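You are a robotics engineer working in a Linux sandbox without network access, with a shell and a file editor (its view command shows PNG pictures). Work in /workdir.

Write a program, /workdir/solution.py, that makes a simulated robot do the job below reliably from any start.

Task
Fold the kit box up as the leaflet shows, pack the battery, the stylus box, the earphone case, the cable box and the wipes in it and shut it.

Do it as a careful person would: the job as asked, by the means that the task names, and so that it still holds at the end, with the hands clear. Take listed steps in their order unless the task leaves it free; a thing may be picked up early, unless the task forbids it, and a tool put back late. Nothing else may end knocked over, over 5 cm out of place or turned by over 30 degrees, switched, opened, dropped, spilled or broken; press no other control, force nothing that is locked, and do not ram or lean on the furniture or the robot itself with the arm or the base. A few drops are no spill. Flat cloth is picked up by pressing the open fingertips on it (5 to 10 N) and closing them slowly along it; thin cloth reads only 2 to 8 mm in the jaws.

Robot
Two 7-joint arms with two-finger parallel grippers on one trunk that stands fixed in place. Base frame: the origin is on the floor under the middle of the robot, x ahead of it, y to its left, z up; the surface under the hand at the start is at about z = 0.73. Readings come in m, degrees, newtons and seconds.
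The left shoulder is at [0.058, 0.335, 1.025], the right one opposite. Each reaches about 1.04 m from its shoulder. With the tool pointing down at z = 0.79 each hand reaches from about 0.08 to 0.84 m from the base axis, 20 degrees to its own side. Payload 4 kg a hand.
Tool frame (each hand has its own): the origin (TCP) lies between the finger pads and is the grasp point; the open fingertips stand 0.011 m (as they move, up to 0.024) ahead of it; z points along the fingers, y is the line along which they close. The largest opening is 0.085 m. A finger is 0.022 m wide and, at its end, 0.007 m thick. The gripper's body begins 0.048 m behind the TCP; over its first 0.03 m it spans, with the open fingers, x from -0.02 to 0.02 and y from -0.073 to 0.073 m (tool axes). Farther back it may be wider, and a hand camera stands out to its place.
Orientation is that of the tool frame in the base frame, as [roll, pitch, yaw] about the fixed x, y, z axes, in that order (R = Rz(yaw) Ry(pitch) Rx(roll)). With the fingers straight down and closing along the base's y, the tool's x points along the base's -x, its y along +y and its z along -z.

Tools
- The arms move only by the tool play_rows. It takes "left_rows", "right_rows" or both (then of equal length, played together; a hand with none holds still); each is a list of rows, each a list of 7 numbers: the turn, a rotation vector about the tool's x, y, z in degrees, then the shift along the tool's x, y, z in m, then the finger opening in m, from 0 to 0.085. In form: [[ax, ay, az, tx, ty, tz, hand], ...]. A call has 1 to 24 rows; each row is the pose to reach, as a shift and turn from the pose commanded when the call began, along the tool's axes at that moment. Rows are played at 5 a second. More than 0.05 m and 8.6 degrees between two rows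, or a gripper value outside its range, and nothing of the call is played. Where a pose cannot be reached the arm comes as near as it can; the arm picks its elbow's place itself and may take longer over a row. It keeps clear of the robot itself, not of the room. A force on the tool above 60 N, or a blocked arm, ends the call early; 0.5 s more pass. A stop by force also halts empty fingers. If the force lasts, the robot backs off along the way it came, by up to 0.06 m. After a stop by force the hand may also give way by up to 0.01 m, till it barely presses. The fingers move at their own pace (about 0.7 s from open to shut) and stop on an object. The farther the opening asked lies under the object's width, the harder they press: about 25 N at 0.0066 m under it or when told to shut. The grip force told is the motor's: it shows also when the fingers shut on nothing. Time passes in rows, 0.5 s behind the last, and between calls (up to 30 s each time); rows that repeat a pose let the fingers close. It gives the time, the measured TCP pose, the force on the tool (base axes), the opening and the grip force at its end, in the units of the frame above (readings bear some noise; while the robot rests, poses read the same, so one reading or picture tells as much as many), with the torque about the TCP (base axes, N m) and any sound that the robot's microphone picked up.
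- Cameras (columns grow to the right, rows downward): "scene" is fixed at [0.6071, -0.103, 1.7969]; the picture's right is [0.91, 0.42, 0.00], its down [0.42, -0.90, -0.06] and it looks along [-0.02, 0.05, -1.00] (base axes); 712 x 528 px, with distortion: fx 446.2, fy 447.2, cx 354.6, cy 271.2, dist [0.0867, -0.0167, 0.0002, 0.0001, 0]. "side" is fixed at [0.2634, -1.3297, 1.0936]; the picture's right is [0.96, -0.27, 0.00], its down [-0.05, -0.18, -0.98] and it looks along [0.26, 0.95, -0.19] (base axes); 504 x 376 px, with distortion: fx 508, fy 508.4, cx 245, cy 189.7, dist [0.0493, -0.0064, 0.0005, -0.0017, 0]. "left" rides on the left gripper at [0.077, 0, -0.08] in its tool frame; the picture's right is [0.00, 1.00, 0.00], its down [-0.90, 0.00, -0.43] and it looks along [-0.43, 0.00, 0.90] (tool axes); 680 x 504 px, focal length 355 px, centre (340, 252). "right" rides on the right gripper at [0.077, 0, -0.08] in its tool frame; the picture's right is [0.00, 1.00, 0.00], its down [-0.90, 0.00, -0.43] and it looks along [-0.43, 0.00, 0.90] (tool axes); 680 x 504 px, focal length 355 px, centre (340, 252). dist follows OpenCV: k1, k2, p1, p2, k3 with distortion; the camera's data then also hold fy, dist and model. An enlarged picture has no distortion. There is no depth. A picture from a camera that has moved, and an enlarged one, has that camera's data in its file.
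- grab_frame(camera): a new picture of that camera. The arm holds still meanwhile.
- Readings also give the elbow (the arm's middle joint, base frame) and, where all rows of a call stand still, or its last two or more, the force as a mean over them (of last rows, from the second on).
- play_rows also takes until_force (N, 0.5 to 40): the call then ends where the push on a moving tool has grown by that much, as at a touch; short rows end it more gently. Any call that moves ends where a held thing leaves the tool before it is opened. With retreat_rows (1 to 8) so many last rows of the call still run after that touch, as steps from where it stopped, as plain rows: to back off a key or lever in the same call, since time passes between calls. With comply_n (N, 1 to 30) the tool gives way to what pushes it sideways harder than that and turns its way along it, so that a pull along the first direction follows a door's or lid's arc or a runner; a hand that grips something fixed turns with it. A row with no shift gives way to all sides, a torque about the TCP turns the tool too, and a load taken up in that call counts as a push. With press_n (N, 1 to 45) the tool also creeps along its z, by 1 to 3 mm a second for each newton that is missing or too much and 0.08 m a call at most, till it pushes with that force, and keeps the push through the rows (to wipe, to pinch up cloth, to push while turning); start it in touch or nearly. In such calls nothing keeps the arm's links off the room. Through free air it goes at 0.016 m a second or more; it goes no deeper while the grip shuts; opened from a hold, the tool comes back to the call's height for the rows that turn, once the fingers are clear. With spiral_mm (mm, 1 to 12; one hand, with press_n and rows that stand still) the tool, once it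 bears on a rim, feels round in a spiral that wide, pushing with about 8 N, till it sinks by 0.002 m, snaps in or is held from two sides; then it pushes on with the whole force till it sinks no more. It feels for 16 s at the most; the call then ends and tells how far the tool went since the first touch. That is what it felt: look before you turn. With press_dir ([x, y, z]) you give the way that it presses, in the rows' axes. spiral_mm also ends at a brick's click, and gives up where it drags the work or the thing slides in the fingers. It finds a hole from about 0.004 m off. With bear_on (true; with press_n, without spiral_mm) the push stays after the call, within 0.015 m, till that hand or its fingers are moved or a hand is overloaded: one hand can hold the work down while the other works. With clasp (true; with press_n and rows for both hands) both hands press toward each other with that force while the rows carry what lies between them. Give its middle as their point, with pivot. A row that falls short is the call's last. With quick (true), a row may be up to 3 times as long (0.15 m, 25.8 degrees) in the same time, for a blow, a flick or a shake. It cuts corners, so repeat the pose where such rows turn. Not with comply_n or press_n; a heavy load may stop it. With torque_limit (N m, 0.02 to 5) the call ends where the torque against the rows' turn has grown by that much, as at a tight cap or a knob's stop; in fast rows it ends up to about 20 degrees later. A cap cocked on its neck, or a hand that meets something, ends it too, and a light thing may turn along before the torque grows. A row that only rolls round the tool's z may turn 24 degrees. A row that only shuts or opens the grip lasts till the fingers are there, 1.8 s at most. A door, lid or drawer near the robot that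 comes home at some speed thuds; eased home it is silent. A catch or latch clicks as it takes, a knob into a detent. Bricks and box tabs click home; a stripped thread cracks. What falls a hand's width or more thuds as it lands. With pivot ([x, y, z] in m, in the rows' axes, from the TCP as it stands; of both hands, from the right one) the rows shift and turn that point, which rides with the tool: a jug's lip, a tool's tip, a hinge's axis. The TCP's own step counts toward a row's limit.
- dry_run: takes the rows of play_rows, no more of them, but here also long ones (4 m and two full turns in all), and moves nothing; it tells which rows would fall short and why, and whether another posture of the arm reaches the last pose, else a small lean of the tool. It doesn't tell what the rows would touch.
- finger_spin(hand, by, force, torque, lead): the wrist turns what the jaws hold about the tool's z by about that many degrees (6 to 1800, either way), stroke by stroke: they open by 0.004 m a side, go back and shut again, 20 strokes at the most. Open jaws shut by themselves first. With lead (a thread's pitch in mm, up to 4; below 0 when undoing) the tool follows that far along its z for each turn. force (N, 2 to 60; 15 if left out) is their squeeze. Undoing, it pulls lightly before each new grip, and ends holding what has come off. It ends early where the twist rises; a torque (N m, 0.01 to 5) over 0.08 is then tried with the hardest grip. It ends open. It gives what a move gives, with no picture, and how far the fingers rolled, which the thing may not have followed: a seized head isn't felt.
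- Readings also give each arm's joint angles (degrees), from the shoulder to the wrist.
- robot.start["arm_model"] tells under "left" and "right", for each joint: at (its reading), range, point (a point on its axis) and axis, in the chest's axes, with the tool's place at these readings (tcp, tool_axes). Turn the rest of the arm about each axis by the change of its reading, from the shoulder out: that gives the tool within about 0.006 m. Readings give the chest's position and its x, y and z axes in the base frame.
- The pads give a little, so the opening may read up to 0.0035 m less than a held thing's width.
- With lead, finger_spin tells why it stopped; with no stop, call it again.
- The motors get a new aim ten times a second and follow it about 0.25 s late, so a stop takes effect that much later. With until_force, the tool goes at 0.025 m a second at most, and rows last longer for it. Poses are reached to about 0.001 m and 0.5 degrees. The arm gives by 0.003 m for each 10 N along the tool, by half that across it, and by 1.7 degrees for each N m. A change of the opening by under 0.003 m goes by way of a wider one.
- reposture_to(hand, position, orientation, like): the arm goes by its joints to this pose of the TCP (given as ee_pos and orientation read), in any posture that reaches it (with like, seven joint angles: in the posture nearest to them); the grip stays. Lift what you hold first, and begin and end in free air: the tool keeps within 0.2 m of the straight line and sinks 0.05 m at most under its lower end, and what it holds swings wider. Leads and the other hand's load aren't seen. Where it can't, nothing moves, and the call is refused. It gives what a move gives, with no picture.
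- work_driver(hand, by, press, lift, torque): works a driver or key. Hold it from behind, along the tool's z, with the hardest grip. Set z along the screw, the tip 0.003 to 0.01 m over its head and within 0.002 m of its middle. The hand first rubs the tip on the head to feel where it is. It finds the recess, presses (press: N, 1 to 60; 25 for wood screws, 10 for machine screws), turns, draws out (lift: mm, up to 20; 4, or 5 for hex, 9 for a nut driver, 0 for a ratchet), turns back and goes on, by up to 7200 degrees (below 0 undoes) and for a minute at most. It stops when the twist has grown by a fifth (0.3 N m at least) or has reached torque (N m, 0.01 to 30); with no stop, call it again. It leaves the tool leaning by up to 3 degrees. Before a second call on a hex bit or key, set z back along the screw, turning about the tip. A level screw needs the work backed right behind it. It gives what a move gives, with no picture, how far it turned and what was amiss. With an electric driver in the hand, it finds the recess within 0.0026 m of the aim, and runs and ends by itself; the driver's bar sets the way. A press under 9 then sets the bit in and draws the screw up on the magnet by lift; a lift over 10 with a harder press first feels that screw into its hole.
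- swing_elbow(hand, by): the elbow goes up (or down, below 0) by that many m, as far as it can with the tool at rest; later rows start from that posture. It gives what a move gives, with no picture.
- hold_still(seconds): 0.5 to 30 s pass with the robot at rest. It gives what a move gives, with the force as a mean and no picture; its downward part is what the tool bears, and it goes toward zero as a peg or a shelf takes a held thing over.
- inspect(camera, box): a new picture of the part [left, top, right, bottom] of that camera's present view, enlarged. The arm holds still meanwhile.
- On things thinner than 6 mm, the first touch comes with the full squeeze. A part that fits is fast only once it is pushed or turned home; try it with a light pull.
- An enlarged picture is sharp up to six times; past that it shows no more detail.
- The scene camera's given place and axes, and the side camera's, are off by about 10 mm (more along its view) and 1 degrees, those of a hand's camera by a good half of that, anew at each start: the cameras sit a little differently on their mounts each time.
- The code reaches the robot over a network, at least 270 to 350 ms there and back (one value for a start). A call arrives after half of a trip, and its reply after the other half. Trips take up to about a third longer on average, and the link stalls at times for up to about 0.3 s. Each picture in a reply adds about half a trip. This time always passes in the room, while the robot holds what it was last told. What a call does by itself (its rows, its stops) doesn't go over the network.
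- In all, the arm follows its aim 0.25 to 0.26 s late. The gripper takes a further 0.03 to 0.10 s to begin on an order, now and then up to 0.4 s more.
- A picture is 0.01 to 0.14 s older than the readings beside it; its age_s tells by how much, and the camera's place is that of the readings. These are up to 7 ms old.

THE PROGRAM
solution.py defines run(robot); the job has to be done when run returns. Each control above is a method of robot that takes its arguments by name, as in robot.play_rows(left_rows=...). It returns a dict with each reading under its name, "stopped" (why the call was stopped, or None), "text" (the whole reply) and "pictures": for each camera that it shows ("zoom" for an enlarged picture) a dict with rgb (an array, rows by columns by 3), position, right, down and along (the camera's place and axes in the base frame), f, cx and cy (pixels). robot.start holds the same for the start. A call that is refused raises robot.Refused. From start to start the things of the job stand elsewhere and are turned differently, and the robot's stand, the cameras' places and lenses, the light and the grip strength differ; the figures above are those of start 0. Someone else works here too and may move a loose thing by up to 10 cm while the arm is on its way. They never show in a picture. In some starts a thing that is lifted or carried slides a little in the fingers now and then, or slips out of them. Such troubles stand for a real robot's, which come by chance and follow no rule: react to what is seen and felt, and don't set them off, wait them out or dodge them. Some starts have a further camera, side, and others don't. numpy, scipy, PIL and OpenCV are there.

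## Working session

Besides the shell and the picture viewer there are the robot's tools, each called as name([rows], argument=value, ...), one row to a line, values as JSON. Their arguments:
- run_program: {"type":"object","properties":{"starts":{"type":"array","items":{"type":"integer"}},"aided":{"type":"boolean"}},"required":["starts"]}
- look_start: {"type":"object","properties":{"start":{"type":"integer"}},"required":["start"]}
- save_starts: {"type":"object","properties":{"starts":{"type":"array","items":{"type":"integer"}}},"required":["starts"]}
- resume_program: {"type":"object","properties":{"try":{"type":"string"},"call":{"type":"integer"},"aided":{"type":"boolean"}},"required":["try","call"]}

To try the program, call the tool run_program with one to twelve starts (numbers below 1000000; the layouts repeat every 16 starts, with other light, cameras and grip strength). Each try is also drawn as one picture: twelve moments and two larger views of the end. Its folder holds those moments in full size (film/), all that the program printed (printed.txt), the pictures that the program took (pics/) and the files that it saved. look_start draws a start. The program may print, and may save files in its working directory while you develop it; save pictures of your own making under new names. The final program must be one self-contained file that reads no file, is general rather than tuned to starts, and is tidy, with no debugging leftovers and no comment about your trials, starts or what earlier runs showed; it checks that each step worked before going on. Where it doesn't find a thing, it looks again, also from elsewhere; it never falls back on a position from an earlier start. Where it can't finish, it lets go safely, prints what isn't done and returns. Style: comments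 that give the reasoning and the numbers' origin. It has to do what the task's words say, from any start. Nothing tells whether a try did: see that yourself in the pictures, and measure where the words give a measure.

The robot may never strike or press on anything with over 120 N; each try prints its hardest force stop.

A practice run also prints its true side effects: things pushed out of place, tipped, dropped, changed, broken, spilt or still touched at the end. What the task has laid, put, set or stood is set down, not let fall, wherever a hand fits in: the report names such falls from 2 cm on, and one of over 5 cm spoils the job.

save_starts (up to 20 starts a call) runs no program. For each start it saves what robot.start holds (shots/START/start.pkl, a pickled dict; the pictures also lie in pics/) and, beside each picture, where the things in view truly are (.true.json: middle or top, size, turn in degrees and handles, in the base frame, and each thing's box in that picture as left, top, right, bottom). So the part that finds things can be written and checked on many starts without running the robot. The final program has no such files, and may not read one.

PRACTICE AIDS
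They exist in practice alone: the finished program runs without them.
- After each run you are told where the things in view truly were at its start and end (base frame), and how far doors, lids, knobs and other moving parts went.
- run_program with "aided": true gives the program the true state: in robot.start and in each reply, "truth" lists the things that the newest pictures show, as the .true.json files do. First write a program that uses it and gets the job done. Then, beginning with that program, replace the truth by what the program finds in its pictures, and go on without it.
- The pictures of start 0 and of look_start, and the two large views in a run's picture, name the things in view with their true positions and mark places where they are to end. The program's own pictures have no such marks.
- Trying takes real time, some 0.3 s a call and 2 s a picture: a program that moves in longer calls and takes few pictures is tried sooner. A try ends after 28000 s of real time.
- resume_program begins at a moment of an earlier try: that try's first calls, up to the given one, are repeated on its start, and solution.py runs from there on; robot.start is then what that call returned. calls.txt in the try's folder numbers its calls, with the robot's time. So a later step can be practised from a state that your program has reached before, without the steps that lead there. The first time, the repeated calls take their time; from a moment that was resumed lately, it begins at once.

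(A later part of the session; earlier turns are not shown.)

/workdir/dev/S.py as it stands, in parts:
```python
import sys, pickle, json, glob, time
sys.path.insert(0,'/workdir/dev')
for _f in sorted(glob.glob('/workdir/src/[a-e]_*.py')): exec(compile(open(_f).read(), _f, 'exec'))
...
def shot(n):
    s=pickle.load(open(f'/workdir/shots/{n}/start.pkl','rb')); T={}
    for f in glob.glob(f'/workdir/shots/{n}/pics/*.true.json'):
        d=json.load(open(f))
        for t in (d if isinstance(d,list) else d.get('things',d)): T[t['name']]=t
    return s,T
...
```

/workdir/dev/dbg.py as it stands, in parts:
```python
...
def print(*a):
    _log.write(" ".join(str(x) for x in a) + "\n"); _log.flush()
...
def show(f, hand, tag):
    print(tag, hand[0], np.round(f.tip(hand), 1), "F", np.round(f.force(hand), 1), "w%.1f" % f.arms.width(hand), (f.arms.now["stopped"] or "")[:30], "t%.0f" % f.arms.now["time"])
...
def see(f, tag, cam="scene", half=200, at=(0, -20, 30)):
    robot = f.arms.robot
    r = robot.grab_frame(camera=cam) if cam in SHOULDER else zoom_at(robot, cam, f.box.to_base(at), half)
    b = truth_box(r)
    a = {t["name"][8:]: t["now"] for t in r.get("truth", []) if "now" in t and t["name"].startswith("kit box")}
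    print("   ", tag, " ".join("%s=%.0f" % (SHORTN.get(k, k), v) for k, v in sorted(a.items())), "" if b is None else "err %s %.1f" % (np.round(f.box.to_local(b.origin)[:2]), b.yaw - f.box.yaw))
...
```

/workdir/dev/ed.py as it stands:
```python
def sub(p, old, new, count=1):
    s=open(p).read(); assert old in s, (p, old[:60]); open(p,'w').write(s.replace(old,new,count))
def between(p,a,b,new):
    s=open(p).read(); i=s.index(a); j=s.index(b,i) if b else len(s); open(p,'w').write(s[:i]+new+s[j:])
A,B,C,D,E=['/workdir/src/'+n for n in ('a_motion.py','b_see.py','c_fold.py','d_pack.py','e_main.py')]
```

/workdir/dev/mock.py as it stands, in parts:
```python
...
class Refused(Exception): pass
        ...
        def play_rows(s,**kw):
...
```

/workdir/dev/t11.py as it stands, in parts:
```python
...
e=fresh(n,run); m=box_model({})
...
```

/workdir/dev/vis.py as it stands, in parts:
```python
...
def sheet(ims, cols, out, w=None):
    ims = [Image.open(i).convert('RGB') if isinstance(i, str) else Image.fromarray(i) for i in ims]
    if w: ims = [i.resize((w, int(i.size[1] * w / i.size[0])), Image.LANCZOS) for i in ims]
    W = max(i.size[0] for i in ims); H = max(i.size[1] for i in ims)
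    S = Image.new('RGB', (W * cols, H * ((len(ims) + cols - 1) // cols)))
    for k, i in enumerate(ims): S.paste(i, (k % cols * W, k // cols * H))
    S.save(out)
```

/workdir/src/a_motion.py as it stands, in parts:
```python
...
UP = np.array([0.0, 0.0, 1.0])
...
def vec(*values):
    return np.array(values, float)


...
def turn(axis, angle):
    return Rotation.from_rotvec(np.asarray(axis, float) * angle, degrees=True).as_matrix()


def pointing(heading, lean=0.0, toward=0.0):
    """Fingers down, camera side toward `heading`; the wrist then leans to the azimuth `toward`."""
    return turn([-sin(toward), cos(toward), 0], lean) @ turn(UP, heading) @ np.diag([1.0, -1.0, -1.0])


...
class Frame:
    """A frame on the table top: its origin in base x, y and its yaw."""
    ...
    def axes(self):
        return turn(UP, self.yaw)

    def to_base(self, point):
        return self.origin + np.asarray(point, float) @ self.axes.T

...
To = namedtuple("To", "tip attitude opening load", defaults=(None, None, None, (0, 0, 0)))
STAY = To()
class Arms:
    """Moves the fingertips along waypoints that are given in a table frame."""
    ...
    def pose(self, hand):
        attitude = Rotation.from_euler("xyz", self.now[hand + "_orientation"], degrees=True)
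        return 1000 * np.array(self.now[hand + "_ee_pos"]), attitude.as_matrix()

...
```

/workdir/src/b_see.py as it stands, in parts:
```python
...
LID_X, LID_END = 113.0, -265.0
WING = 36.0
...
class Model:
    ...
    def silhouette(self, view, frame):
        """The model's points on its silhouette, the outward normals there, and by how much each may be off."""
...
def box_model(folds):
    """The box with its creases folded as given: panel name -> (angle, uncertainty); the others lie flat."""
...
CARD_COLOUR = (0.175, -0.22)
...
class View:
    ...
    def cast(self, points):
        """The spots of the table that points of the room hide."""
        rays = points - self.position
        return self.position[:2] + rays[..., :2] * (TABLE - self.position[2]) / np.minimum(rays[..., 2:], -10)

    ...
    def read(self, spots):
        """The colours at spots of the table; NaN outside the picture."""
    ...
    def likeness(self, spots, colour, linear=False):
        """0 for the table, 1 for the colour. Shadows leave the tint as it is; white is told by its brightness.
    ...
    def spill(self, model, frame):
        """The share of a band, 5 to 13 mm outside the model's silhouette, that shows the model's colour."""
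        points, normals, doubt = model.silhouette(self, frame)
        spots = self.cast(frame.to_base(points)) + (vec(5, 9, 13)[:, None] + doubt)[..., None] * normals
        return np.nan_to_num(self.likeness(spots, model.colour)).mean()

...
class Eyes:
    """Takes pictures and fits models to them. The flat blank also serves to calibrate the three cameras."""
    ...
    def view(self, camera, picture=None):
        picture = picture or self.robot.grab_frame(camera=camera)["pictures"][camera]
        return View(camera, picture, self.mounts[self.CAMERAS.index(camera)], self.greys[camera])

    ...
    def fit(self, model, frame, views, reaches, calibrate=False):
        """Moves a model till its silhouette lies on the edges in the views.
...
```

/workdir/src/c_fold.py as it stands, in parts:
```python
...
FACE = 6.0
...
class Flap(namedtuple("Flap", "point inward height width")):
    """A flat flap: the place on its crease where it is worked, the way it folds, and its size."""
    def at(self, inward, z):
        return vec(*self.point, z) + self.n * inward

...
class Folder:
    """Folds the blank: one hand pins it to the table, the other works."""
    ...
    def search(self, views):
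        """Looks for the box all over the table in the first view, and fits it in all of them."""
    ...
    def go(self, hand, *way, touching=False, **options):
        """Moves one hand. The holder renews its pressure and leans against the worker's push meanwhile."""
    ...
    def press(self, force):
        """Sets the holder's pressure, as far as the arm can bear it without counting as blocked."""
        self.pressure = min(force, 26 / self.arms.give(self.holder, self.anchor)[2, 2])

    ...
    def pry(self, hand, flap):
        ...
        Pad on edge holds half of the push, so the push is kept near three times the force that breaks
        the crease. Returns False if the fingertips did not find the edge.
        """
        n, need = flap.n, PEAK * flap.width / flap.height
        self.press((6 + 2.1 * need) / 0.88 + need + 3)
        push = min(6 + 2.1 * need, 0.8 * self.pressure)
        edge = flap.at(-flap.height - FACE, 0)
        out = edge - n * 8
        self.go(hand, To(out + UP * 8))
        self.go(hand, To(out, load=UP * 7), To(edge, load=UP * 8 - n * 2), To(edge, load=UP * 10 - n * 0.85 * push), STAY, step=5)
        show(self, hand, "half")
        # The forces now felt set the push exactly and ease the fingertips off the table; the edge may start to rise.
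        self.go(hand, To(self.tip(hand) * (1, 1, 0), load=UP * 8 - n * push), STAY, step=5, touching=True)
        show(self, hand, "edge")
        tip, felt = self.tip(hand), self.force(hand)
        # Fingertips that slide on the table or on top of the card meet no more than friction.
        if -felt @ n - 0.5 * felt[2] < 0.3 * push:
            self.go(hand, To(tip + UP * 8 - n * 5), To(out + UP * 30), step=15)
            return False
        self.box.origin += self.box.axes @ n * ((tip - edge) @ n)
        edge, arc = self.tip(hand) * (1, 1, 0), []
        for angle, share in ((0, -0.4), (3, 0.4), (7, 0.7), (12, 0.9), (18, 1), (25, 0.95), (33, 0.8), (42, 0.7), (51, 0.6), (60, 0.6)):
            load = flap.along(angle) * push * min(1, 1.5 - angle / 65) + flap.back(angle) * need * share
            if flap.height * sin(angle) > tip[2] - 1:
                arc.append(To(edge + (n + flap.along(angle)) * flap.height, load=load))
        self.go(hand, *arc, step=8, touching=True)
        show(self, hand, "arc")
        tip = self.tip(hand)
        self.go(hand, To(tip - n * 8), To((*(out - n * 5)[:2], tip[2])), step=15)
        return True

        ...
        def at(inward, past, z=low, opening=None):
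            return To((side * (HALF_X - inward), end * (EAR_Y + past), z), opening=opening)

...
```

```bash
cd /workdir && ls runs/039_start23/pics | grep -v json | tr '\n' ' '; grep -E "^3(6[0-9]|7[0-2]|8[0-9]|90)" runs/039_start23/joints.txt; grep -E "^(3[34][0-9])" runs/038_start21/joints.txt | tail -5; cat dev/vis.py
```

```text
171_scene.png 172_left.png 173_right.png 179_scene.png 180_zoom.png 186_zoom.png 189_zoom.png 193_zoom.png 195_zoom.png 202_zoom.png 203_left.png 204_right.png 216_right.png 217_zoom.png 222_zoom.png 223_left.png 224_right.png 236_zoom.png 237_left.png 238_right.png 248_right.png 249_zoom.png 255_zoom.png 256_left.png 257_right.png 268_right.png 269_zoom.png 361.5 [ 32.  64. -37.  75.  53.  27. -21.] [-34.  20. -57. 138.  30.  35.  43.]
363.1 [ 32.  64. -35.  76.  54.  25. -22.] [-34.  20. -57. 138.  30.  35.  43.]
364.7 [ 33.  63. -34.  78.  55.  22. -24.] [  1.  35. -25. 141.  61.  22.   8.]
367.2 [ 33.  63. -33.  78.  55.  22. -25.] [ -2.  36. -24. 140.  64.  19.   9.]
369.6 [ 34.  62. -32.  78.  55.  22. -25.] [ -4.  36. -26. 139.  62.  21.  12.]
371.1 [ 33.  63. -33.  78.  55.  22. -24.] [ -6.  31. -33. 141.  54.  25.  15.]
372.4 [ 33.  63. -33.  78.  55.  22. -24.] [-34.  20. -56. 138.  30.  34.  44.]
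381.9 [ 32.  64. -37.  75.  54.  27. -21.] [-33.  20. -56. 138.  30.  34.  43.]
383.6 [ 32.  64. -35.  76.  54.  25. -23.] [-33.  20. -56. 138.  30.  34.  43.]
385.3 [ 33.  63. -34.  78.  55.  23. -24.] [  1.  35. -26. 141.  62.  22.   6.]
388.0 [ 33.  62. -33.  78.  56.  22. -25.] [ -2.  36. -24. 140.  65.  19.   8.]
389.7 [ 34.  62. -32.  78.  56.  22. -26.] [ -4.  36. -26. 139.  62.  21.  11.]
341.7 [ 35.  69. -38.  64.  54.  31. -19.] [-23.  39. -32. 140.  72.  20.  16.]
343.4 [ 36.  69. -38.  64.  54.  31. -20.] [-25.  38. -36. 138.  66.  24.  22.]
345.2 [ 35.  69. -39.  63.  53.  32. -18.] [-30.  33. -41. 141.  60.  24.  26.]
346.6 [ 35.  69. -39.  63.  53.  32. -18.] [-48.  25. -62. 136.  38.  38.  47.]
348.1 [ 35.  70. -40.  62.  52.  35. -16.] [-48.  25. -62. 136.  37.  38.  47.]
import json, numpy as np, cv2
from PIL import Image
def load(path):
    d = json.load(open(path.replace('.png', '.json')))
    for k in ('position', 'right', 'down', 'along'): d[k] = np.array(d[k], float)
    d['rgb'] = np.array(Image.open(path).convert('RGB'))
    return d
def project(c, P):
    d = np.asarray(P, float) - c['position']
    z = d @ c['along']; x = d @ c['right'] / z; y = d @ c['down'] / z
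    if 'dist' in c:
        k1, k2, p1, p2, k3 = c['dist']; r2 = x * x + y * y; s = 1 + k1 * r2 + k2 * r2 ** 2 + k3 * r2 ** 3
        x, y = x * s + 2 * p1 * x * y + p2 * (r2 + 2 * x * x), y * s + p1 * (r2 + 2 * y * y) + 2 * p2 * x * y
    return np.stack([c['f'] * x + c['cx'], c.get('fy', c['f']) * y + c['cy']], -1)
def ortho(c, o, ex, ey, xr, yr, res):
    xs = np.arange(xr[0], xr[1], res); ys = np.arange(yr[0], yr[1], res)
    X, Y = np.meshgrid(xs, ys)
    P = np.asarray(o) + X[..., None] * ex + Y[..., None] * ey
    uv = project(c, P).astype(np.float32) - 0.5
    return cv2.remap(c['rgb'], uv[..., 0], uv[..., 1], cv2.INTER_CUBIC)
def sheet(ims, cols, out, w=None):
    ims = [Image.open(i).convert('RGB') if isinstance(i, str) else Image.fromarray(i) for i in ims]
    if w: ims = [i.resize((w, int(i.size[1] * w / i.size[0])), Image.LANCZOS) for i in ims]
    W = max(i.size[0] for i in ims); H = max(i.size[1] for i in ims)
    S = Image.new('RGB', (W * cols, H * ((len(ims) + cols - 1) // cols)))
    for k, i in enumerate(ims): S.paste(i, (k % cols * W, k // cols * H))
    S.save(out)
```

```bash
cd /workdir && python3 -c "
import sys; sys.path.insert(0,'dev')
from vis import *
d='runs/039_start23/pics/'
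sheet([d+n+'.png' for n in ('173_right','224_right','248_right','249_zoom')],2,'tmp.png',560)"
```

```text
(no output)
```

View /workdir/tmp.png

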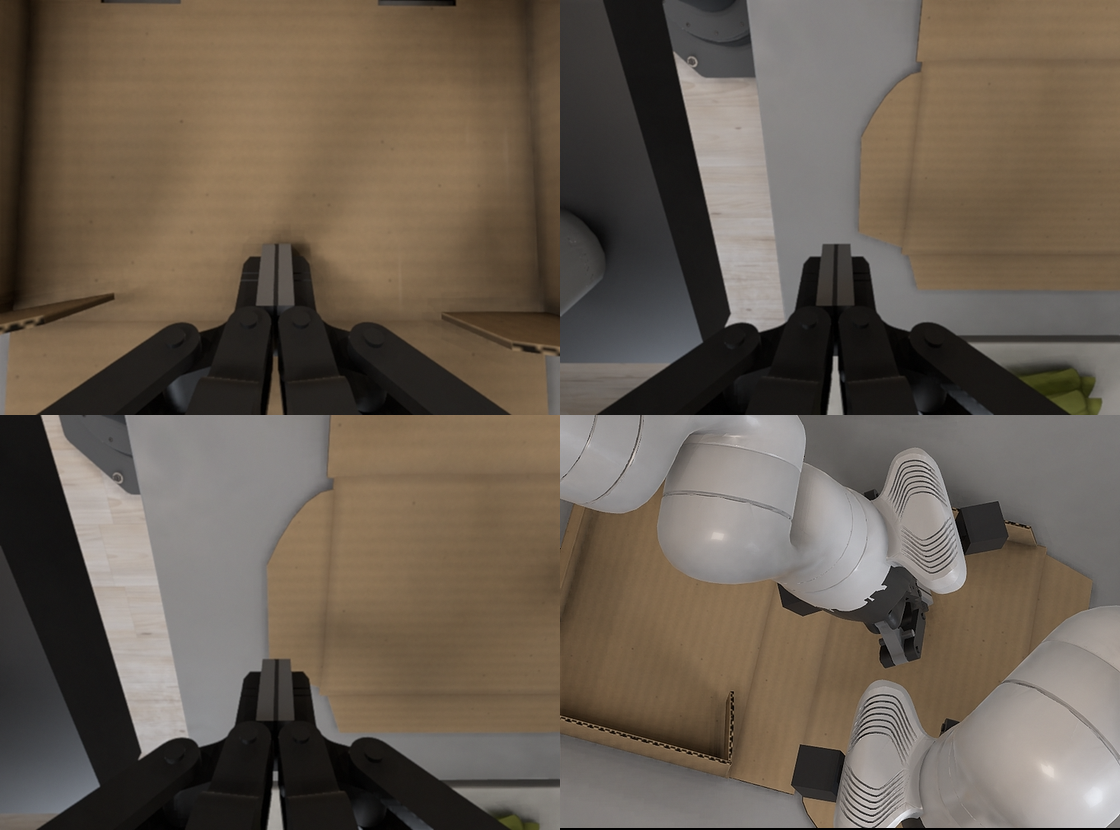

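```bash
cd /workdir && grep -E " 36[0-9]\.[0-9]" runs/039_start23/calls.txt; cat > dev/e14.py <<'EOF'
def run(robot):
    arms = Arms(robot); f = Folder(arms, None); f.box = Frame(457, -79, -0.4)
    arms.opening = {"left": 0, "right": 0}
    def step(d, n=1, tag=""):
        a = arms.pose("right")[1]
        for k in range(n):
            s = (a.T @ np.array(d) / 1000).tolist()
            arms.now = robot.play_rows(right_rows=[[0, 0, 0, *s, 0]] * 2)
            show(f, "right", tag)
    print(np.round(arms.pose("right")[1], 3)); show(f, "right", "start")
    see(f, "a", cam="right")
    step((1.5, 0, 0), 4, "x")
    see(f, "a", cam="right")
    step((0, 0, 1.2), 8, "z")
    see(f, "a", cam="right")
EOF
dev/mk e14
```

```text
189 361.5 s play_rows
190 363.1 s play_rows
191 364.7 s play_rows
192 367.2 s play_rows
193 369.6 s play_rows
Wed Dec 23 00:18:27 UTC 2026
```

resume_program(try="039_start23", call=192, aided=true)

```text
start 23: the program ran to its end; ended at 385 s after 15 calls; force stops 0; side effects: kit box lid is still touched; picture: runs/040_start23/film.png
truly, at the start (base frame, m): kit box middle [0.423, -0.123, 0.731], turned 175.0 degrees; battery middle [0.353, 0.128, 0.739], turned -79.0 degrees; kit box inside top [0.422, -0.125, 0.733], turned 175.0 degrees; stylus box middle [0.347, 0.208, 0.738], turned -82.0 degrees; earphone case middle [0.479, 0.169, 0.739], turned 175.0 degrees; cable box middle [0.476, 0.266, 0.739], turned 133.0 degrees; wipes middle [0.605, 0.241, 0.738], turned -160.0 degrees; castor body middle [0.474, 0.368, 0.757], turned -90.0 degrees; body rest middle [0.48, 0.368, 0.745], turned -90.0 degrees; grey castor wheel middle [0.333, 0.392, 0.739], turned -90.0 degrees; kit box left side middle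 [0.561, -0.134, 0.731], turned to 0.0 degrees (shut 90.0, open 0.0); grey castor wheel middle [0.333, 0.308, 0.739], turned -90.0 degrees; castor stem middle [0.333, 0.465, 0.758], turned -90.0 degrees; kit box left back ear middle [0.553, -0.232, 0.731], turned to 0.0 degrees (shut 90.0, open 0.0); kit box left front ear middle [0.569, -0.033, 0.731], turned to -0.0 degrees (shut 90.0, open 0.0); kit box back wall middle [0.415, -0.222, 0.731], turned to -0.0 degrees (shut 90.0, open 0.0)
truly, at the end (base frame, m): kit box middle [0.457, -0.079, 0.732], turned 180.0 degrees; battery middle [0.353, 0.128, 0.739], turned -79.0 degrees; kit box inside top [0.457, -0.081, 0.733], turned 180.0 degrees; stylus box middle [0.347, 0.208, 0.738], turned -82.0 degrees; earphone case middle [0.479, 0.169, 0.739], turned 175.0 degrees; cable box middle [0.476, 0.266, 0.739], turned 133.0 degrees; wipes middle [0.605, 0.241, 0.738], turned -160.0 degrees; kit box right lid wing middle [0.327, -0.274, 0.731], turned to 0.0 degrees (shut 90.0, open 0.0); kit box lid middle [0.456, -0.272, 0.731], turned to 0.1 degrees (shut 90.0, open 0.0); kit box left lid wing middle [0.566, -0.276, 0.748], turned to 96.2 degrees (shut 90.0, open 0.0); kit box back wall middle [0.456, -0.178, 0.731], turned to -0.1 degrees (shut 90.0, open 0.0); kit box left back ear middle [0.548, -0.152, 0.754], turned to 92.3 degrees (shut 90.0, open 0.0); kit box lid flap middle [0.455, -0.362, 0.732], turned to 0.2 degrees (shut 90.0, open 0.0); kit box right back ear middle [0.365, -0.147, 0.754], turned to 100.7 degrees (shut 90.0, open 0.0); kit box left side middle [0.573, -0.08, 0.754], turned to 89.6 degrees (shut 90.0, open 0.0); kit box right side middle [0.34, -0.078, 0.754], turned to 89.6 degrees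 (shut 90.0, open 0.0)
truly, parts that move: kit box left side turns from 90 (shut) to 0 (open) degrees: 0 at the start, 0 to 89.7 on the way, 89.6 at the end; kit box left back ear turns from 90 (shut) to 0 (open) degrees: 0 at the start, 0 to 92.4 on the way, 92.3 at the end; kit box left front ear turns from 90 (shut) to 0 (open) degrees: -0 at the start, -0 to 90 on the way, 89.6 at the end; kit box back wall turns from 90 (shut) to 0 (open) degrees: -0 at the start, -0.1 to 0.3 on the way, -0.1 at the end; kit box inner wall turns from 90 (shut) to 0 (open) degrees: 23.1 at the start, 23.1 to 127 on the way, 87.4 at the end; kit box right back ear turns from 90 (shut) to 0 (open) degrees: 100.8 at the start, 100.7 to 100.8 on the way, 100.7 at the end; kit box wall top turns from 90 (shut) to 0 (open) degrees: 2.7 at the start, 2.7 to 93.9 on the way, 91.7 at the end; kit box front wall turns from 90 (shut) to 0 (open) degrees: 46.3 at the start, 46.3 to 90.7 on the way, 89.4 at the end
```

```bash
cd /workdir && dev/last 70
```

```text
== runs/040_start23
[[-0.003  1.    -0.028]
 [ 0.998  0.002 -0.066]
 [-0.066 -0.028 -0.997]]
start r [-153.2 -201.9   -0.2] F [-7.9  0.6 12.5] w0.0  t367
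    a LBE=92 LW=96 LS=90 RBE=101 RS=90 err [0. 0.] 0.1
x r [-152.2 -201.9    0.5] F [-8.1  0.1 12.4] w0.0  t369
x r [-152.1 -201.9    0.5] F [-9.2  1.9 13.7] w0.0  t370
x r [-150.5 -201.7    1.6] F [-10.   -0.2  18.2] w0.0  t372
x r [-149.9 -201.7    1.8] F [-9.6  0.6 18.1] w0.0  t373
    a LBE=92 LW=96 LS=90 RBE=101 RS=90 err [0. 0.] 0.1
z r [-149.8 -201.7    1.8] F [-11.2   0.1  18.2] w0.0  t375
z r [-146.1 -202.     2. ] F [-6.3  0.5  9.2] w0.0  t376
z r [-146.  -202.     1.9] F [-4.7  0.6  8.9] w0.0  t377
z r [-145.  -201.6    2.5] F [-2.2 -1.2  5.4] w0.0  t378
z r [-142.8 -201.6    3. ] F [0.8 0.2 0.4] w0.0  t380
z r [-143.  -201.6    4.1] F [-0.1  0.7  0.4] w0.0  t382
z r [-143.1 -201.6    5.6] F [-0.5 -0.2 -0.2] w0.0  t383
z r [-143.4 -202.2    6.6] F [-0.4 -0.  -0.2] w0.0  t384
    a LBE=92 LW=96 LS=90 RBE=101 RS=90 err [0. 0.] 0.1
```

```bash
cd /workdir && cat > dev/e14.py <<'EOF'
def lean_for_reach(hand, tip, attitude):
    return attitude
def run(robot):
    arms = Arms(robot); f = Folder(arms, None); f.box = Frame(457, -79, -0.4)
    arms.opening = {"left": 0, "right": 0}
    arms.wanted["left"] = arms.pose("left")[1]
    f.holder, f.anchor = "left", arms.tip("left"); f.press(20)
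    flap = Flap((-LID_X, -200), (1, 0), WING, 130); n = flap.n; push = 16; hand = "right"
    for lean, toward, heading in ((0, 0, 90), (4, 0, 90), (8, 0, 90), (4, 90, 90), (4, 90, 87), (4, 90, 93), (10, 90, 90), (0, 0, 90), (4, 0, 90)):
        print("lean", lean, toward, heading)
        edge = flap.at(-flap.height - FACE, 0); out = edge - n * 8
        f.go(hand, To(out + UP * 8, pointing(heading, lean, toward)))
        f.go(hand, To(out, load=UP * 7), To(edge, load=UP * 8 - n * 2), To(edge, load=UP * 10 - n * 0.85 * push), STAY, step=5)
        show(f, hand, "half")
        f.go(hand, To(f.tip(hand) * (1, 1, 0), load=UP * 8 - n * push), STAY, step=5, touching=True)
        show(f, hand, "edge")
        tip = f.tip(hand)
        f.go(hand, To(tip * (1, 1, 0) + UP * 4, load=-UP * 3 - n * push), STAY, step=5, touching=True)
        show(f, hand, "lift"); see(f, "a", cam="right")
        f.go(hand, To(tip * (1, 1, 0) + UP * 2 - n * 3), To(out + UP * 8), step=5)
EOF
dev/mk e14
```

```text
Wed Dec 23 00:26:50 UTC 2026
```

resume_program(try="039_start23", call=191, aided=true)

```text
start 23: the program ran to its end; ended at 450 s after 54 calls; force stops 0; side effects: kit box lid is still touched; picture: runs/041_start23/film.png
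truly, at the start (base frame, m): kit box middle [0.423, -0.123, 0.731], turned 175.0 degrees; battery middle [0.353, 0.128, 0.739], turned -79.0 degrees; kit box inside top [0.422, -0.125, 0.733], turned 175.0 degrees; stylus box middle [0.347, 0.208, 0.738], turned -82.0 degrees; earphone case middle [0.479, 0.169, 0.739], turned 175.0 degrees; cable box middle [0.476, 0.266, 0.739], turned 133.0 degrees; wipes middle [0.605, 0.241, 0.738], turned -160.0 degrees; castor body middle [0.474, 0.368, 0.757], turned -90.0 degrees; body rest middle [0.48, 0.368, 0.745], turned -90.0 degrees; grey castor wheel middle [0.333, 0.392, 0.739], turned -90.0 degrees; kit box left side middle [0.561, -0.134, 0.731], turned to 0.0 degrees (shut 90.0, open 0.0); grey castor wheel middle [0.333, 0.308, 0.739], turned -90.0 degrees; castor stem middle [0.333, 0.465, 0.758], turned -90.0 degrees; kit box left back ear middle [0.553, -0.232, 0.731], turned to 0.0 degrees (shut 90.0, open 0.0); kit box left front ear middle [0.569, -0.033, 0.731], turned to -0.0 degrees (shut 90.0, open 0.0); kit box back wall middle [0.415, -0.222, 0.731], turned to -0.0 degrees (shut 90.0, open 0.0)
truly, at the end (base frame, m): kit box middle [0.458, -0.08, 0.732], turned -178.0 degrees; battery middle [0.353, 0.128, 0.739], turned -79.0 degrees; kit box inside top [0.458, -0.082, 0.733], turned -178.0 degrees; stylus box middle [0.347, 0.208, 0.738], turned -82.0 degrees; earphone case middle [0.479, 0.169, 0.739], turned 175.0 degrees; cable box middle [0.476, 0.266, 0.739], turned 133.0 degrees; wipes middle [0.605, 0.241, 0.738], turned -160.0 degrees; kit box right lid wing middle [0.336, -0.281, 0.732], turned to 1.2 degrees (shut 90.0, open 0.0); kit box lid middle [0.465, -0.273, 0.731],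 turned to 0.1 degrees (shut 90.0, open 0.0); kit box left lid wing middle [0.576, -0.272, 0.748], turned to 96.1 degrees (shut 90.0, open 0.0); kit box back wall middle [0.462, -0.179, 0.731], turned to -0.1 degrees (shut 90.0, open 0.0); kit box left back ear middle [0.552, -0.149, 0.754], turned to 92.3 degrees (shut 90.0, open 0.0); kit box lid flap middle [0.469, -0.363, 0.732], turned to 0.2 degrees (shut 90.0, open 0.0); kit box right back ear middle [0.369, -0.152, 0.754], turned to 100.6 degrees (shut 90.0, open 0.0); kit box left side middle [0.575, -0.076, 0.754], turned to 89.5 degrees (shut 90.0, open 0.0); kit box right side middle [0.341, -0.084, 0.754], turned to 89.5 degrees (shut 90.0, open 0.0)
truly, parts that move: kit box left side turns from 90 (shut) to 0 (open) degrees: 0 at the start, 0 to 89.7 on the way, 89.5 at the end; kit box left back ear turns from 90 (shut) to 0 (open) degrees: 0 at the start, 0 to 92.4 on the way, 92.3 at the end; kit box left front ear turns from 90 (shut) to 0 (open) degrees: -0 at the start, -0 to 90 on the way, 89.6 at the end; kit box back wall turns from 90 (shut) to 0 (open) degrees: -0 at the start, -0.1 to 0.3 on the way, -0.1 at the end; kit box inner wall turns from 90 (shut) to 0 (open) degrees: 23.1 at the start, 23.1 to 127 on the way, 87.4 at the end; kit box right back ear turns from 90 (shut) to 0 (open) degrees: 100.8 at the start, 100.6 to 100.8 on the way, 100.6 at the end; kit box wall top turns from 90 (shut) to 0 (open) degrees: 2.7 at the start, 2.7 to 93.9 on the way, 91.7 at the end; kit box front wall turns from 90 (shut) to 0 (open) degrees: 46.3 at the start, 46.3 to 90.7 on the way, 89.4 at the end
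```

```bash
cd /workdir && dev/last 70
```

```text
== runs/041_start23
lean 0 0 90
half r [-155.5 -201.    -0.3] F [-12.7  -1.5  19.4] w0.0  t369
edge r [-153.  -201.7    3.4] F [-13.8   1.6  -0.8] w0.0  t371
lift r [-152.  -202.1    6.3] F [-16.3  -0.3  -0.8] w0.0  t372
    a LBE=92 LW=96 LS=90 RBE=101 RW=11 RS=90 err [-1. -0.] 0.4
lean 4 0 90
half r [-154.3 -201.1   -0.3] F [-8.8  1.6 16.9] w0.0  t378
edge r [-153.  -202.     2.1] F [-15.6  -1.5  -0.1] w0.0  t380
lift r [-152.8 -202.3    6.2] F [-15.   -0.5  -1.4] w0.0  t381
    a LBE=92 LW=96 LS=90 RBE=101 RW=12 RS=90 err [-3. -0.] 0.7
lean 8 0 90
half r [-154.6 -201.1   -0.4] F [-10.7   0.4  14.8] w0.0  t387
edge r [-153.2 -201.5    0.9] F [-14.   -0.7  -1.7] w0.0  t389
lift r [-152.6 -202.2    4.9] F [-15.8  -0.9  -0.3] w0.0  t390
    a LBE=92 LW=96 LS=90 RBE=101 RW=10 RS=90 err [-3. -1.] 1.2
lean 4 90 90
half r [-155.6 -201.4   -0.4] F [-10.5   0.   18.8] w0.0  t396
edge r [-152.4 -201.4    3.2] F [-14.4  -0.   -0.4] w0.0  t398
lift r [-151.5 -202.     6.3] F [-15.1  -0.5  -0.1] w0.0  t400
    a LBE=92 LW=96 LS=90 RBE=101 RW=12 RS=90 err [-4. -1.] 1.5
lean 4 90 87
half r [-156.8 -201.2   -0.1] F [-11.7  -0.1  20.7] w0.0  t406
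edge r [-151.9 -202.3    4.1] F [-13.6   0.   -0.1] w0.0  t407
lift r [-151.4 -202.5    6.2] F [-15.2  -0.9  -0.1] w0.0  t409
    a LBE=92 LW=96 LS=90 RBE=101 RW=11 RS=90 err [-6. -2.] 1.8
lean 4 90 93
half r [-155.9 -201.    -0.4] F [-10.6   1.3  20. ] w0.0  t415
edge r [-141.8 -199.2    6.6] F [0.2 0.2 0.1] w0.0  t417
lift r [-129.3 -199.3   10.6] F [ 0.7 -0.4  1. ] w0.0  t418
    a LBE=92 LW=96 LS=90 RBE=101 RS=90 err [-6. -2.] 1.8
lean 10 90 90
half r [-154.6 -200.9   -0.2] F [-9.2  1.8 15.9] w0.0  t425
edge r [-152.2 -200.9    1.3] F [-15.9  -0.7  -0.2] w0.0  t427
lift r [-151.5 -201.3    6.5] F [-15.5  -0.4  -0.8] w0.0  t428
    a LBE=92 LW=96 LS=90 RBE=101 RW=11 RS=90 err [-6. -2.] 2.3
lean 0 0 90
half r [-158.8 -201.2   -0.1] F [-12.5   1.1  23.6] w0.0  t434
edge r [-151.6 -201.     6.1] F [-12.3  -0.2  -0.5] w0.0  t436
lift r [-150.9 -201.6    6.6] F [-15.8  -0.1   0.7] w0.0  t437
    a LBE=92 LW=96 LS=90 RBE=101 RW=12 RS=90 err [-6. -2.] 2.3
lean 4 0 90
half r [-154.  -201.5   -0.2] F [-7.2  1.  13.4] w0.0  t444
edge r [-152.  -201.7    0.5] F [-14.5  -0.5  -0.1] w0.0  t445
lift r [-151.  -202.4    6.3] F [-14.8   0.7  -1.4] w0.0  t447
    a LBE=92 LW=96 LS=90 RBE=101 RW=12 RS=90 err [-7. -2.] 2.5
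```

```bash
cd /workdir && cat > /tmp/e.py <<'EOF'
import sys; sys.path.insert(0,'/workdir/dev')
from ed import *
sub(C, '''        self.go(hand, To(out + UP * 8))
''', '''        # A lean for reach lifts one corner of the pad. If that one led, it would ride over the card, so the hand turns a little.
        square = self.box.axes.T @ self.arms.wanted[hand]
        fingers = lean_for_reach(hand, self.box.to_base(edge), self.arms.wanted[hand])[:, 2] @ self.box.axes
        self.go(hand, To(out + UP * 8, turn(UP, np.clip(60 * fingers @ np.cross(UP, n), -3, 3)) @ square))
''')
sub(C, '''To(out + UP * 30), step=15)''', '''To(out + UP * 30, square), step=15)''')
sub(C, '''To((*(out - n * 5)[:2], tip[2])), step=15)''', '''To((*(out - n * 5)[:2], tip[2]), square), step=15)''')
EOF
python3 /tmp/e.py; cat dev/S.py dev/t11.py; cat > dev/t14.py <<'EOF'
from S import *
from vis import sheet
ims=[]
for n in map(int,sys.argv[1:]):
    s,T=shot(n); b=T['kit box']; e=Eyes(type('R',(),{'start':s})); m=box_model({})
    vs=[e.view(c,s['pictures'][c]) for c in Eyes.CAMERAS]
    sc,f=vs[0].search(m,vec(500,-120),vec(280,330),range(-48,49,3)); f,sup0=e.fit(m,f,vs[:1],(12,5)); f,sup=e.fit(m,f,vs,(30,12,5,3),calibrate=True)
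    print(n, sc, sup0, sup, f.origin, f.yaw, b['centre'], b['yaw'], [round(v.spill(m,f),2) for v in vs]); print(np.round(e.mounts,1)); print(e.greys)
    for v in vs:
        g=np.stack(np.meshgrid(np.arange(150,850,1.6),np.arange(-550,250,1.6),indexing='ij'),-1)
        rgb=np.nan_to_num(v.read(g)).clip(0,255).astype(np.uint8).copy(); lk=np.nan_to_num(v.likeness(g,CARD_COLOUR))
        rgb[...,2]=np.where(lk>0.5,255,rgb[...,2])
        pts=v.cast(f.to_base(m.silhouette(v,f)[0]))
        for x,y in pts: cv2.circle(rgb,(int((y+550)/1.6),int((x-150)/1.6)),1,(255,0,0),-1)
        ims.append(rgb)
sheet(ims,3,'/workdir/tmp.png')
EOF
cd dev && python3 t14.py 122 124
```

```text
import sys, pickle, json, glob, time
sys.path.insert(0,'/workdir/dev')
for _f in sorted(glob.glob('/workdir/src/[a-e]_*.py')): exec(compile(open(_f).read(), _f, 'exec'))
import vis
note=lambda *a:None
np.set_printoptions(precision=1, suppress=True, linewidth=200)
def shot(n):
    s=pickle.load(open(f'/workdir/shots/{n}/start.pkl','rb')); T={}
    for f in glob.glob(f'/workdir/shots/{n}/pics/*.true.json'):
        d=json.load(open(f))
        for t in (d if isinstance(d,list) else d.get('things',d)): T[t['name']]=t
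    return s,T
def pic(path):
    d=vis.load(path)
    if 'dist' in d: d['dist']=np.array(d['dist'])
    return d
def flat(view, frame, xr, yr, res=0.5, colour='rgb'):
    Y,X=np.meshgrid(np.arange(yr[1],yr[0],-res),np.arange(xr[1],xr[0],-res))
    spots=frame.to_base(np.stack([X,Y,0*X],-1))[...,:2]
    if colour=='rgb': im=np.nan_to_num(view.read(spots)).astype(np.uint8)
    else: im=np.repeat((255*np.nan_to_num(view.likeness(spots,colour))).astype(np.uint8)[...,None],3,2)
    def px(spots):
        l=frame.to_local(np.c_[spots,np.full(len(spots),TABLE)]); return np.c_[(yr[1]-l[:,1])/res,(xr[1]-l[:,0])/res]
    return np.ascontiguousarray(im),px
def overlay(view, model, frame, xr=(-175,175), yr=(-315,190), res=0.5, colour='rgb'):
    im,px=flat(view,frame,xr,yr,res,colour)
    p,n,d=model.silhouette(view,frame)
    for u in px(view.cast(frame.to_base(p))): cv2.circle(im,tuple(np.round(u).astype(int).tolist()),1,(0,0,255),-1)
    p,n,r,d=view.edges(model,frame,3)
    for u,k in zip(px(view.cast(view.position+r@view.axes)),d): cv2.circle(im,tuple(np.round(u).astype(int).tolist()),1,(255,0,0) if k<2 else (255,255,0),-1)
    return im
from t9 import *
n=int(sys.argv[1]); run=sys.argv[2]; P=pics(n,run); T=triples(n,run)
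e=fresh(n,run); m=box_model({})
sets=[[P[2],P[0],P[1]],P[4:7],T[0],T[1]]; ims=[]
for k,ps in enumerate(sets):
    vs=[view(e,p) for p in ps]
    if k<2:
        s,b=vs[0].search(m,vec(500,-120),vec(280,330),range(-48,49,3)); b,sup=e.fit(m,b,vs[:1],(12,5)); print('scene',b.origin,b.yaw)
        if k==0: ims+=[overlay(v,m,b,(-220,220),(-330,220),1.2) for v in vs[1:]]
    b,sup=e.fit(m,b,vs,(30,12,5,3) if k<2 else (14,6,3),calibrate=True); print(k,b.origin,'%.1f'%b.yaw,'%.0f'%sup,e.mounts.ravel(), [len(v.edges(m,b,3)[0]) for v in vs])
    ims+=[overlay(v,m,b,(-220,220),(-330,220),1.2) for v in vs[1:]]
vis.sheet(ims,4,'/workdir/tmp.png')
122 0.9143057 368.7642920653935 941.7678509834309 [ 508.1 -130.6  730. ] 12.68260950638763 [0.5, -0.119, 0.731] -167.0 [np.float64(0.0), np.float64(0.09), np.float64(0.0)]
[[ 10.8  -1.5   9.9   0.4  -0.8  -0.4]
 [ 13.6  12.1 -37.9   0.    0.5  -0.1]
 [ -8.7   4.4   1.5  -0.7   0.3   0.2]]
{'scene': array([144.3, 142.5, 138.1], dtype=float32), 'left': array([144.4, 142.2, 137.6], dtype=float32), 'right': array([122.5, 117. , 109.9], dtype=float32)}
124 0.5500584 31.718587418649168 69.55363817983316 [ 612.6 -222.8  730. ] 39.826054019341754 [0.6, -0.242, 0.731] -177.0 [np.float64(0.08), np.float64(0.02), np.float64(0.28)]
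[[0. 0. 0. 0. 0. 0.]
 [0. 0. 0. 0. 0. 0.]
 [0. 0. 0. 0. 0. 0.]]
{'scene': array([147.5, 142.5, 141.5], dtype=float32), 'left': array([123.5, 118.7, 117.5], dtype=float32), 'right': array([136.9, 134.5, 135. ], dtype=float32)}
```

View /workdir/tmp.png

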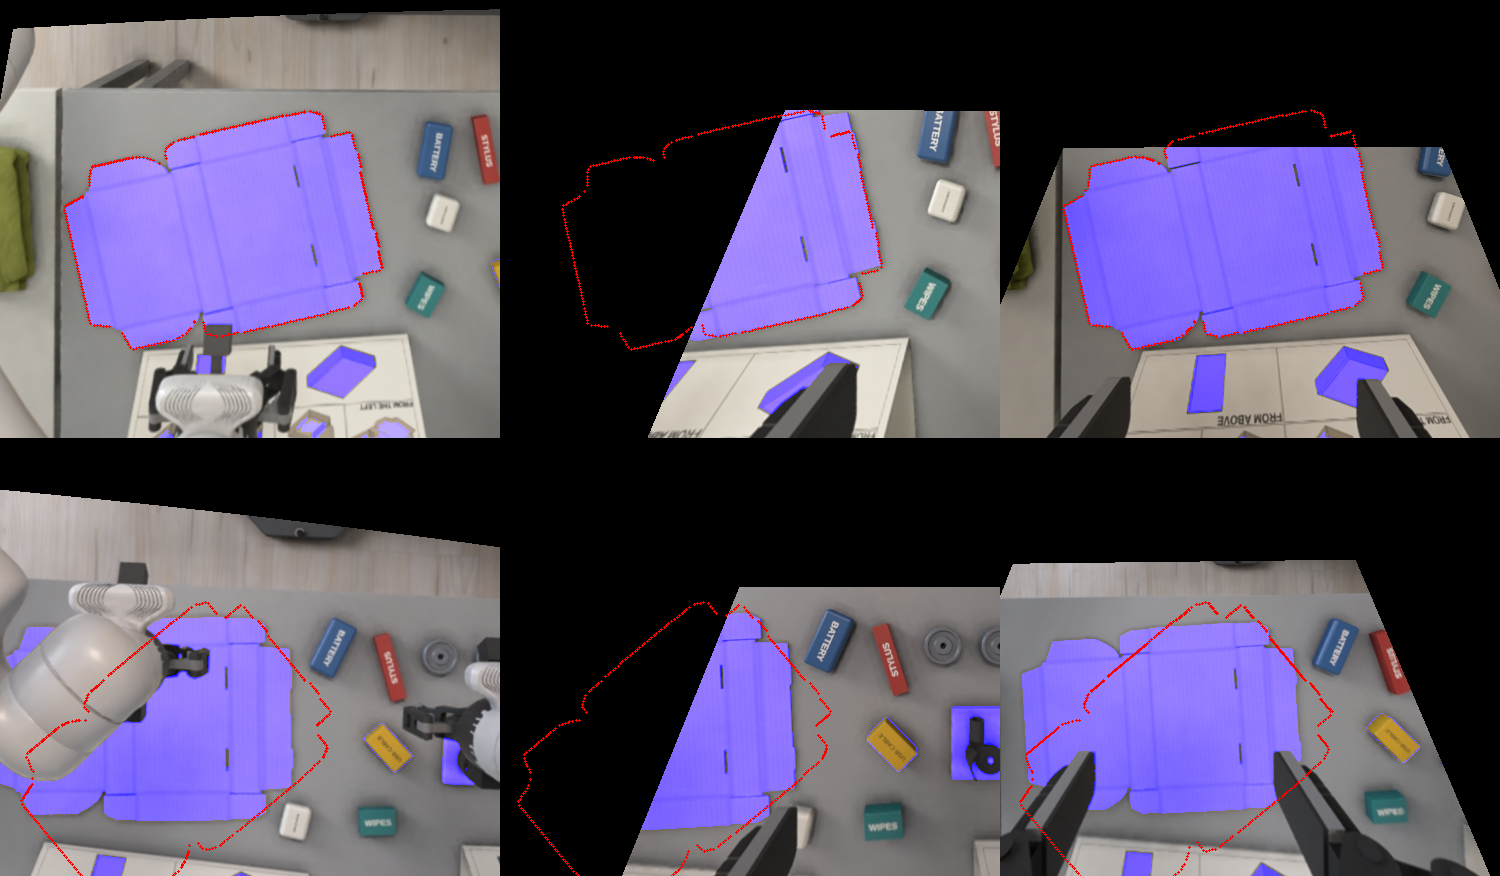

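```bash
cd /workdir/dev && python3 t14.py 109 132; cat t9.py
```

```text
109 0.92310095 493.1300687991223 949.2979844033696 [ 481.7 -203.8  730. ] -3.0452316910958745 [0.491, -0.204, 0.731] 177.0 [np.float64(0.0), np.float64(0.13), np.float64(0.0)]
[[ -1.    1.    4.3  -1.4  -0.   -0.2]
 [  4.   13.6   2.3   1.   -0.3   0.4]
 [ -4.5 -11.5  -8.5   0.5  -0.5   0.2]]
{'scene': array([155.2, 141.3, 133.1], dtype=float32), 'left': array([120.5, 122. , 121.1], dtype=float32), 'right': array([128.5, 118. , 111.7], dtype=float32)}
132 0.90493304 196.8981659679473 728.6197944737321 [ 485.5 -119.7  730. ] 2.0527871098372374 [0.476, -0.128, 0.731] -178.0 [np.float64(0.0), np.float64(0.0), np.float64(0.0)]
[[ 3.4  5.9  1.9  0.9 -0.6  0.3]
 [ 0.2 -0.2  0.3 -0.1 -0.1  0. ]
 [ 0.8  2.2  3.4 -0.3 -0.1 -0.3]]
{'scene': array([132.4, 127.3, 122.3], dtype=float32), 'left': array([145.3, 150.7, 154.7], dtype=float32), 'right': array([117.7, 118.1, 119.5], dtype=float32)}
from t8 import *
def triples(n,run='032'):
    P=pics(n,run); k=[p[:-4].split('_')[-1] for p in P]
    return [P[i:i+3] for i in range(len(P)-2) if k[i:i+3]==['zoom','left','right']]
def first(n,run='032'):
    out={}; c=0; name=None
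    for l in open(f'/workdir/runs/{run}_start{n}/log.txt'):
        if l.startswith('=='): name=l[3:].rsplit(' t',1)[0].replace(' ','_').replace("'","")
        if '# measure' in l:
            out.setdefault(name,c); c+=1
    return out
if __name__=='__main__':
  for n in map(int,sys.argv[1:]):
    T=triples(n)
    for stage,k in first(n).items():
        e,st=eyes(n,stage); 
        if 'back wall' in st['folds']: st['folds']['back wall']=(38,8)
        m=box_model(st['folds']); vs=[view(e,p) for p in T[k]]
        f,sup=e.fit(m,Frame(*st['box']),vs,(14,6,3)); out=[]
        for d in ((0,0,0),(20,0,0),(0,25,0),(30,30,0),(-45,0,0),(0,-45,0),(60,-70,5),(0,0,10),(15,10,12)):
            g,s2=e.fit(m,Frame(f.origin[0]+d[0],f.origin[1]+d[1],f.yaw+d[2]),vs,(14,6,3)); out.append('%.0f:%.0f/%.2f'%(np.linalg.norm(g.origin-f.origin)+3*abs(g.yaw-f.yaw),s2,vs[0].spill(m,g)))
        print(n,stage[:18],*out, 'search %.2f'%vs[0].search(m,f.origin[:2],vec(0,0),[f.yaw])[0])
```

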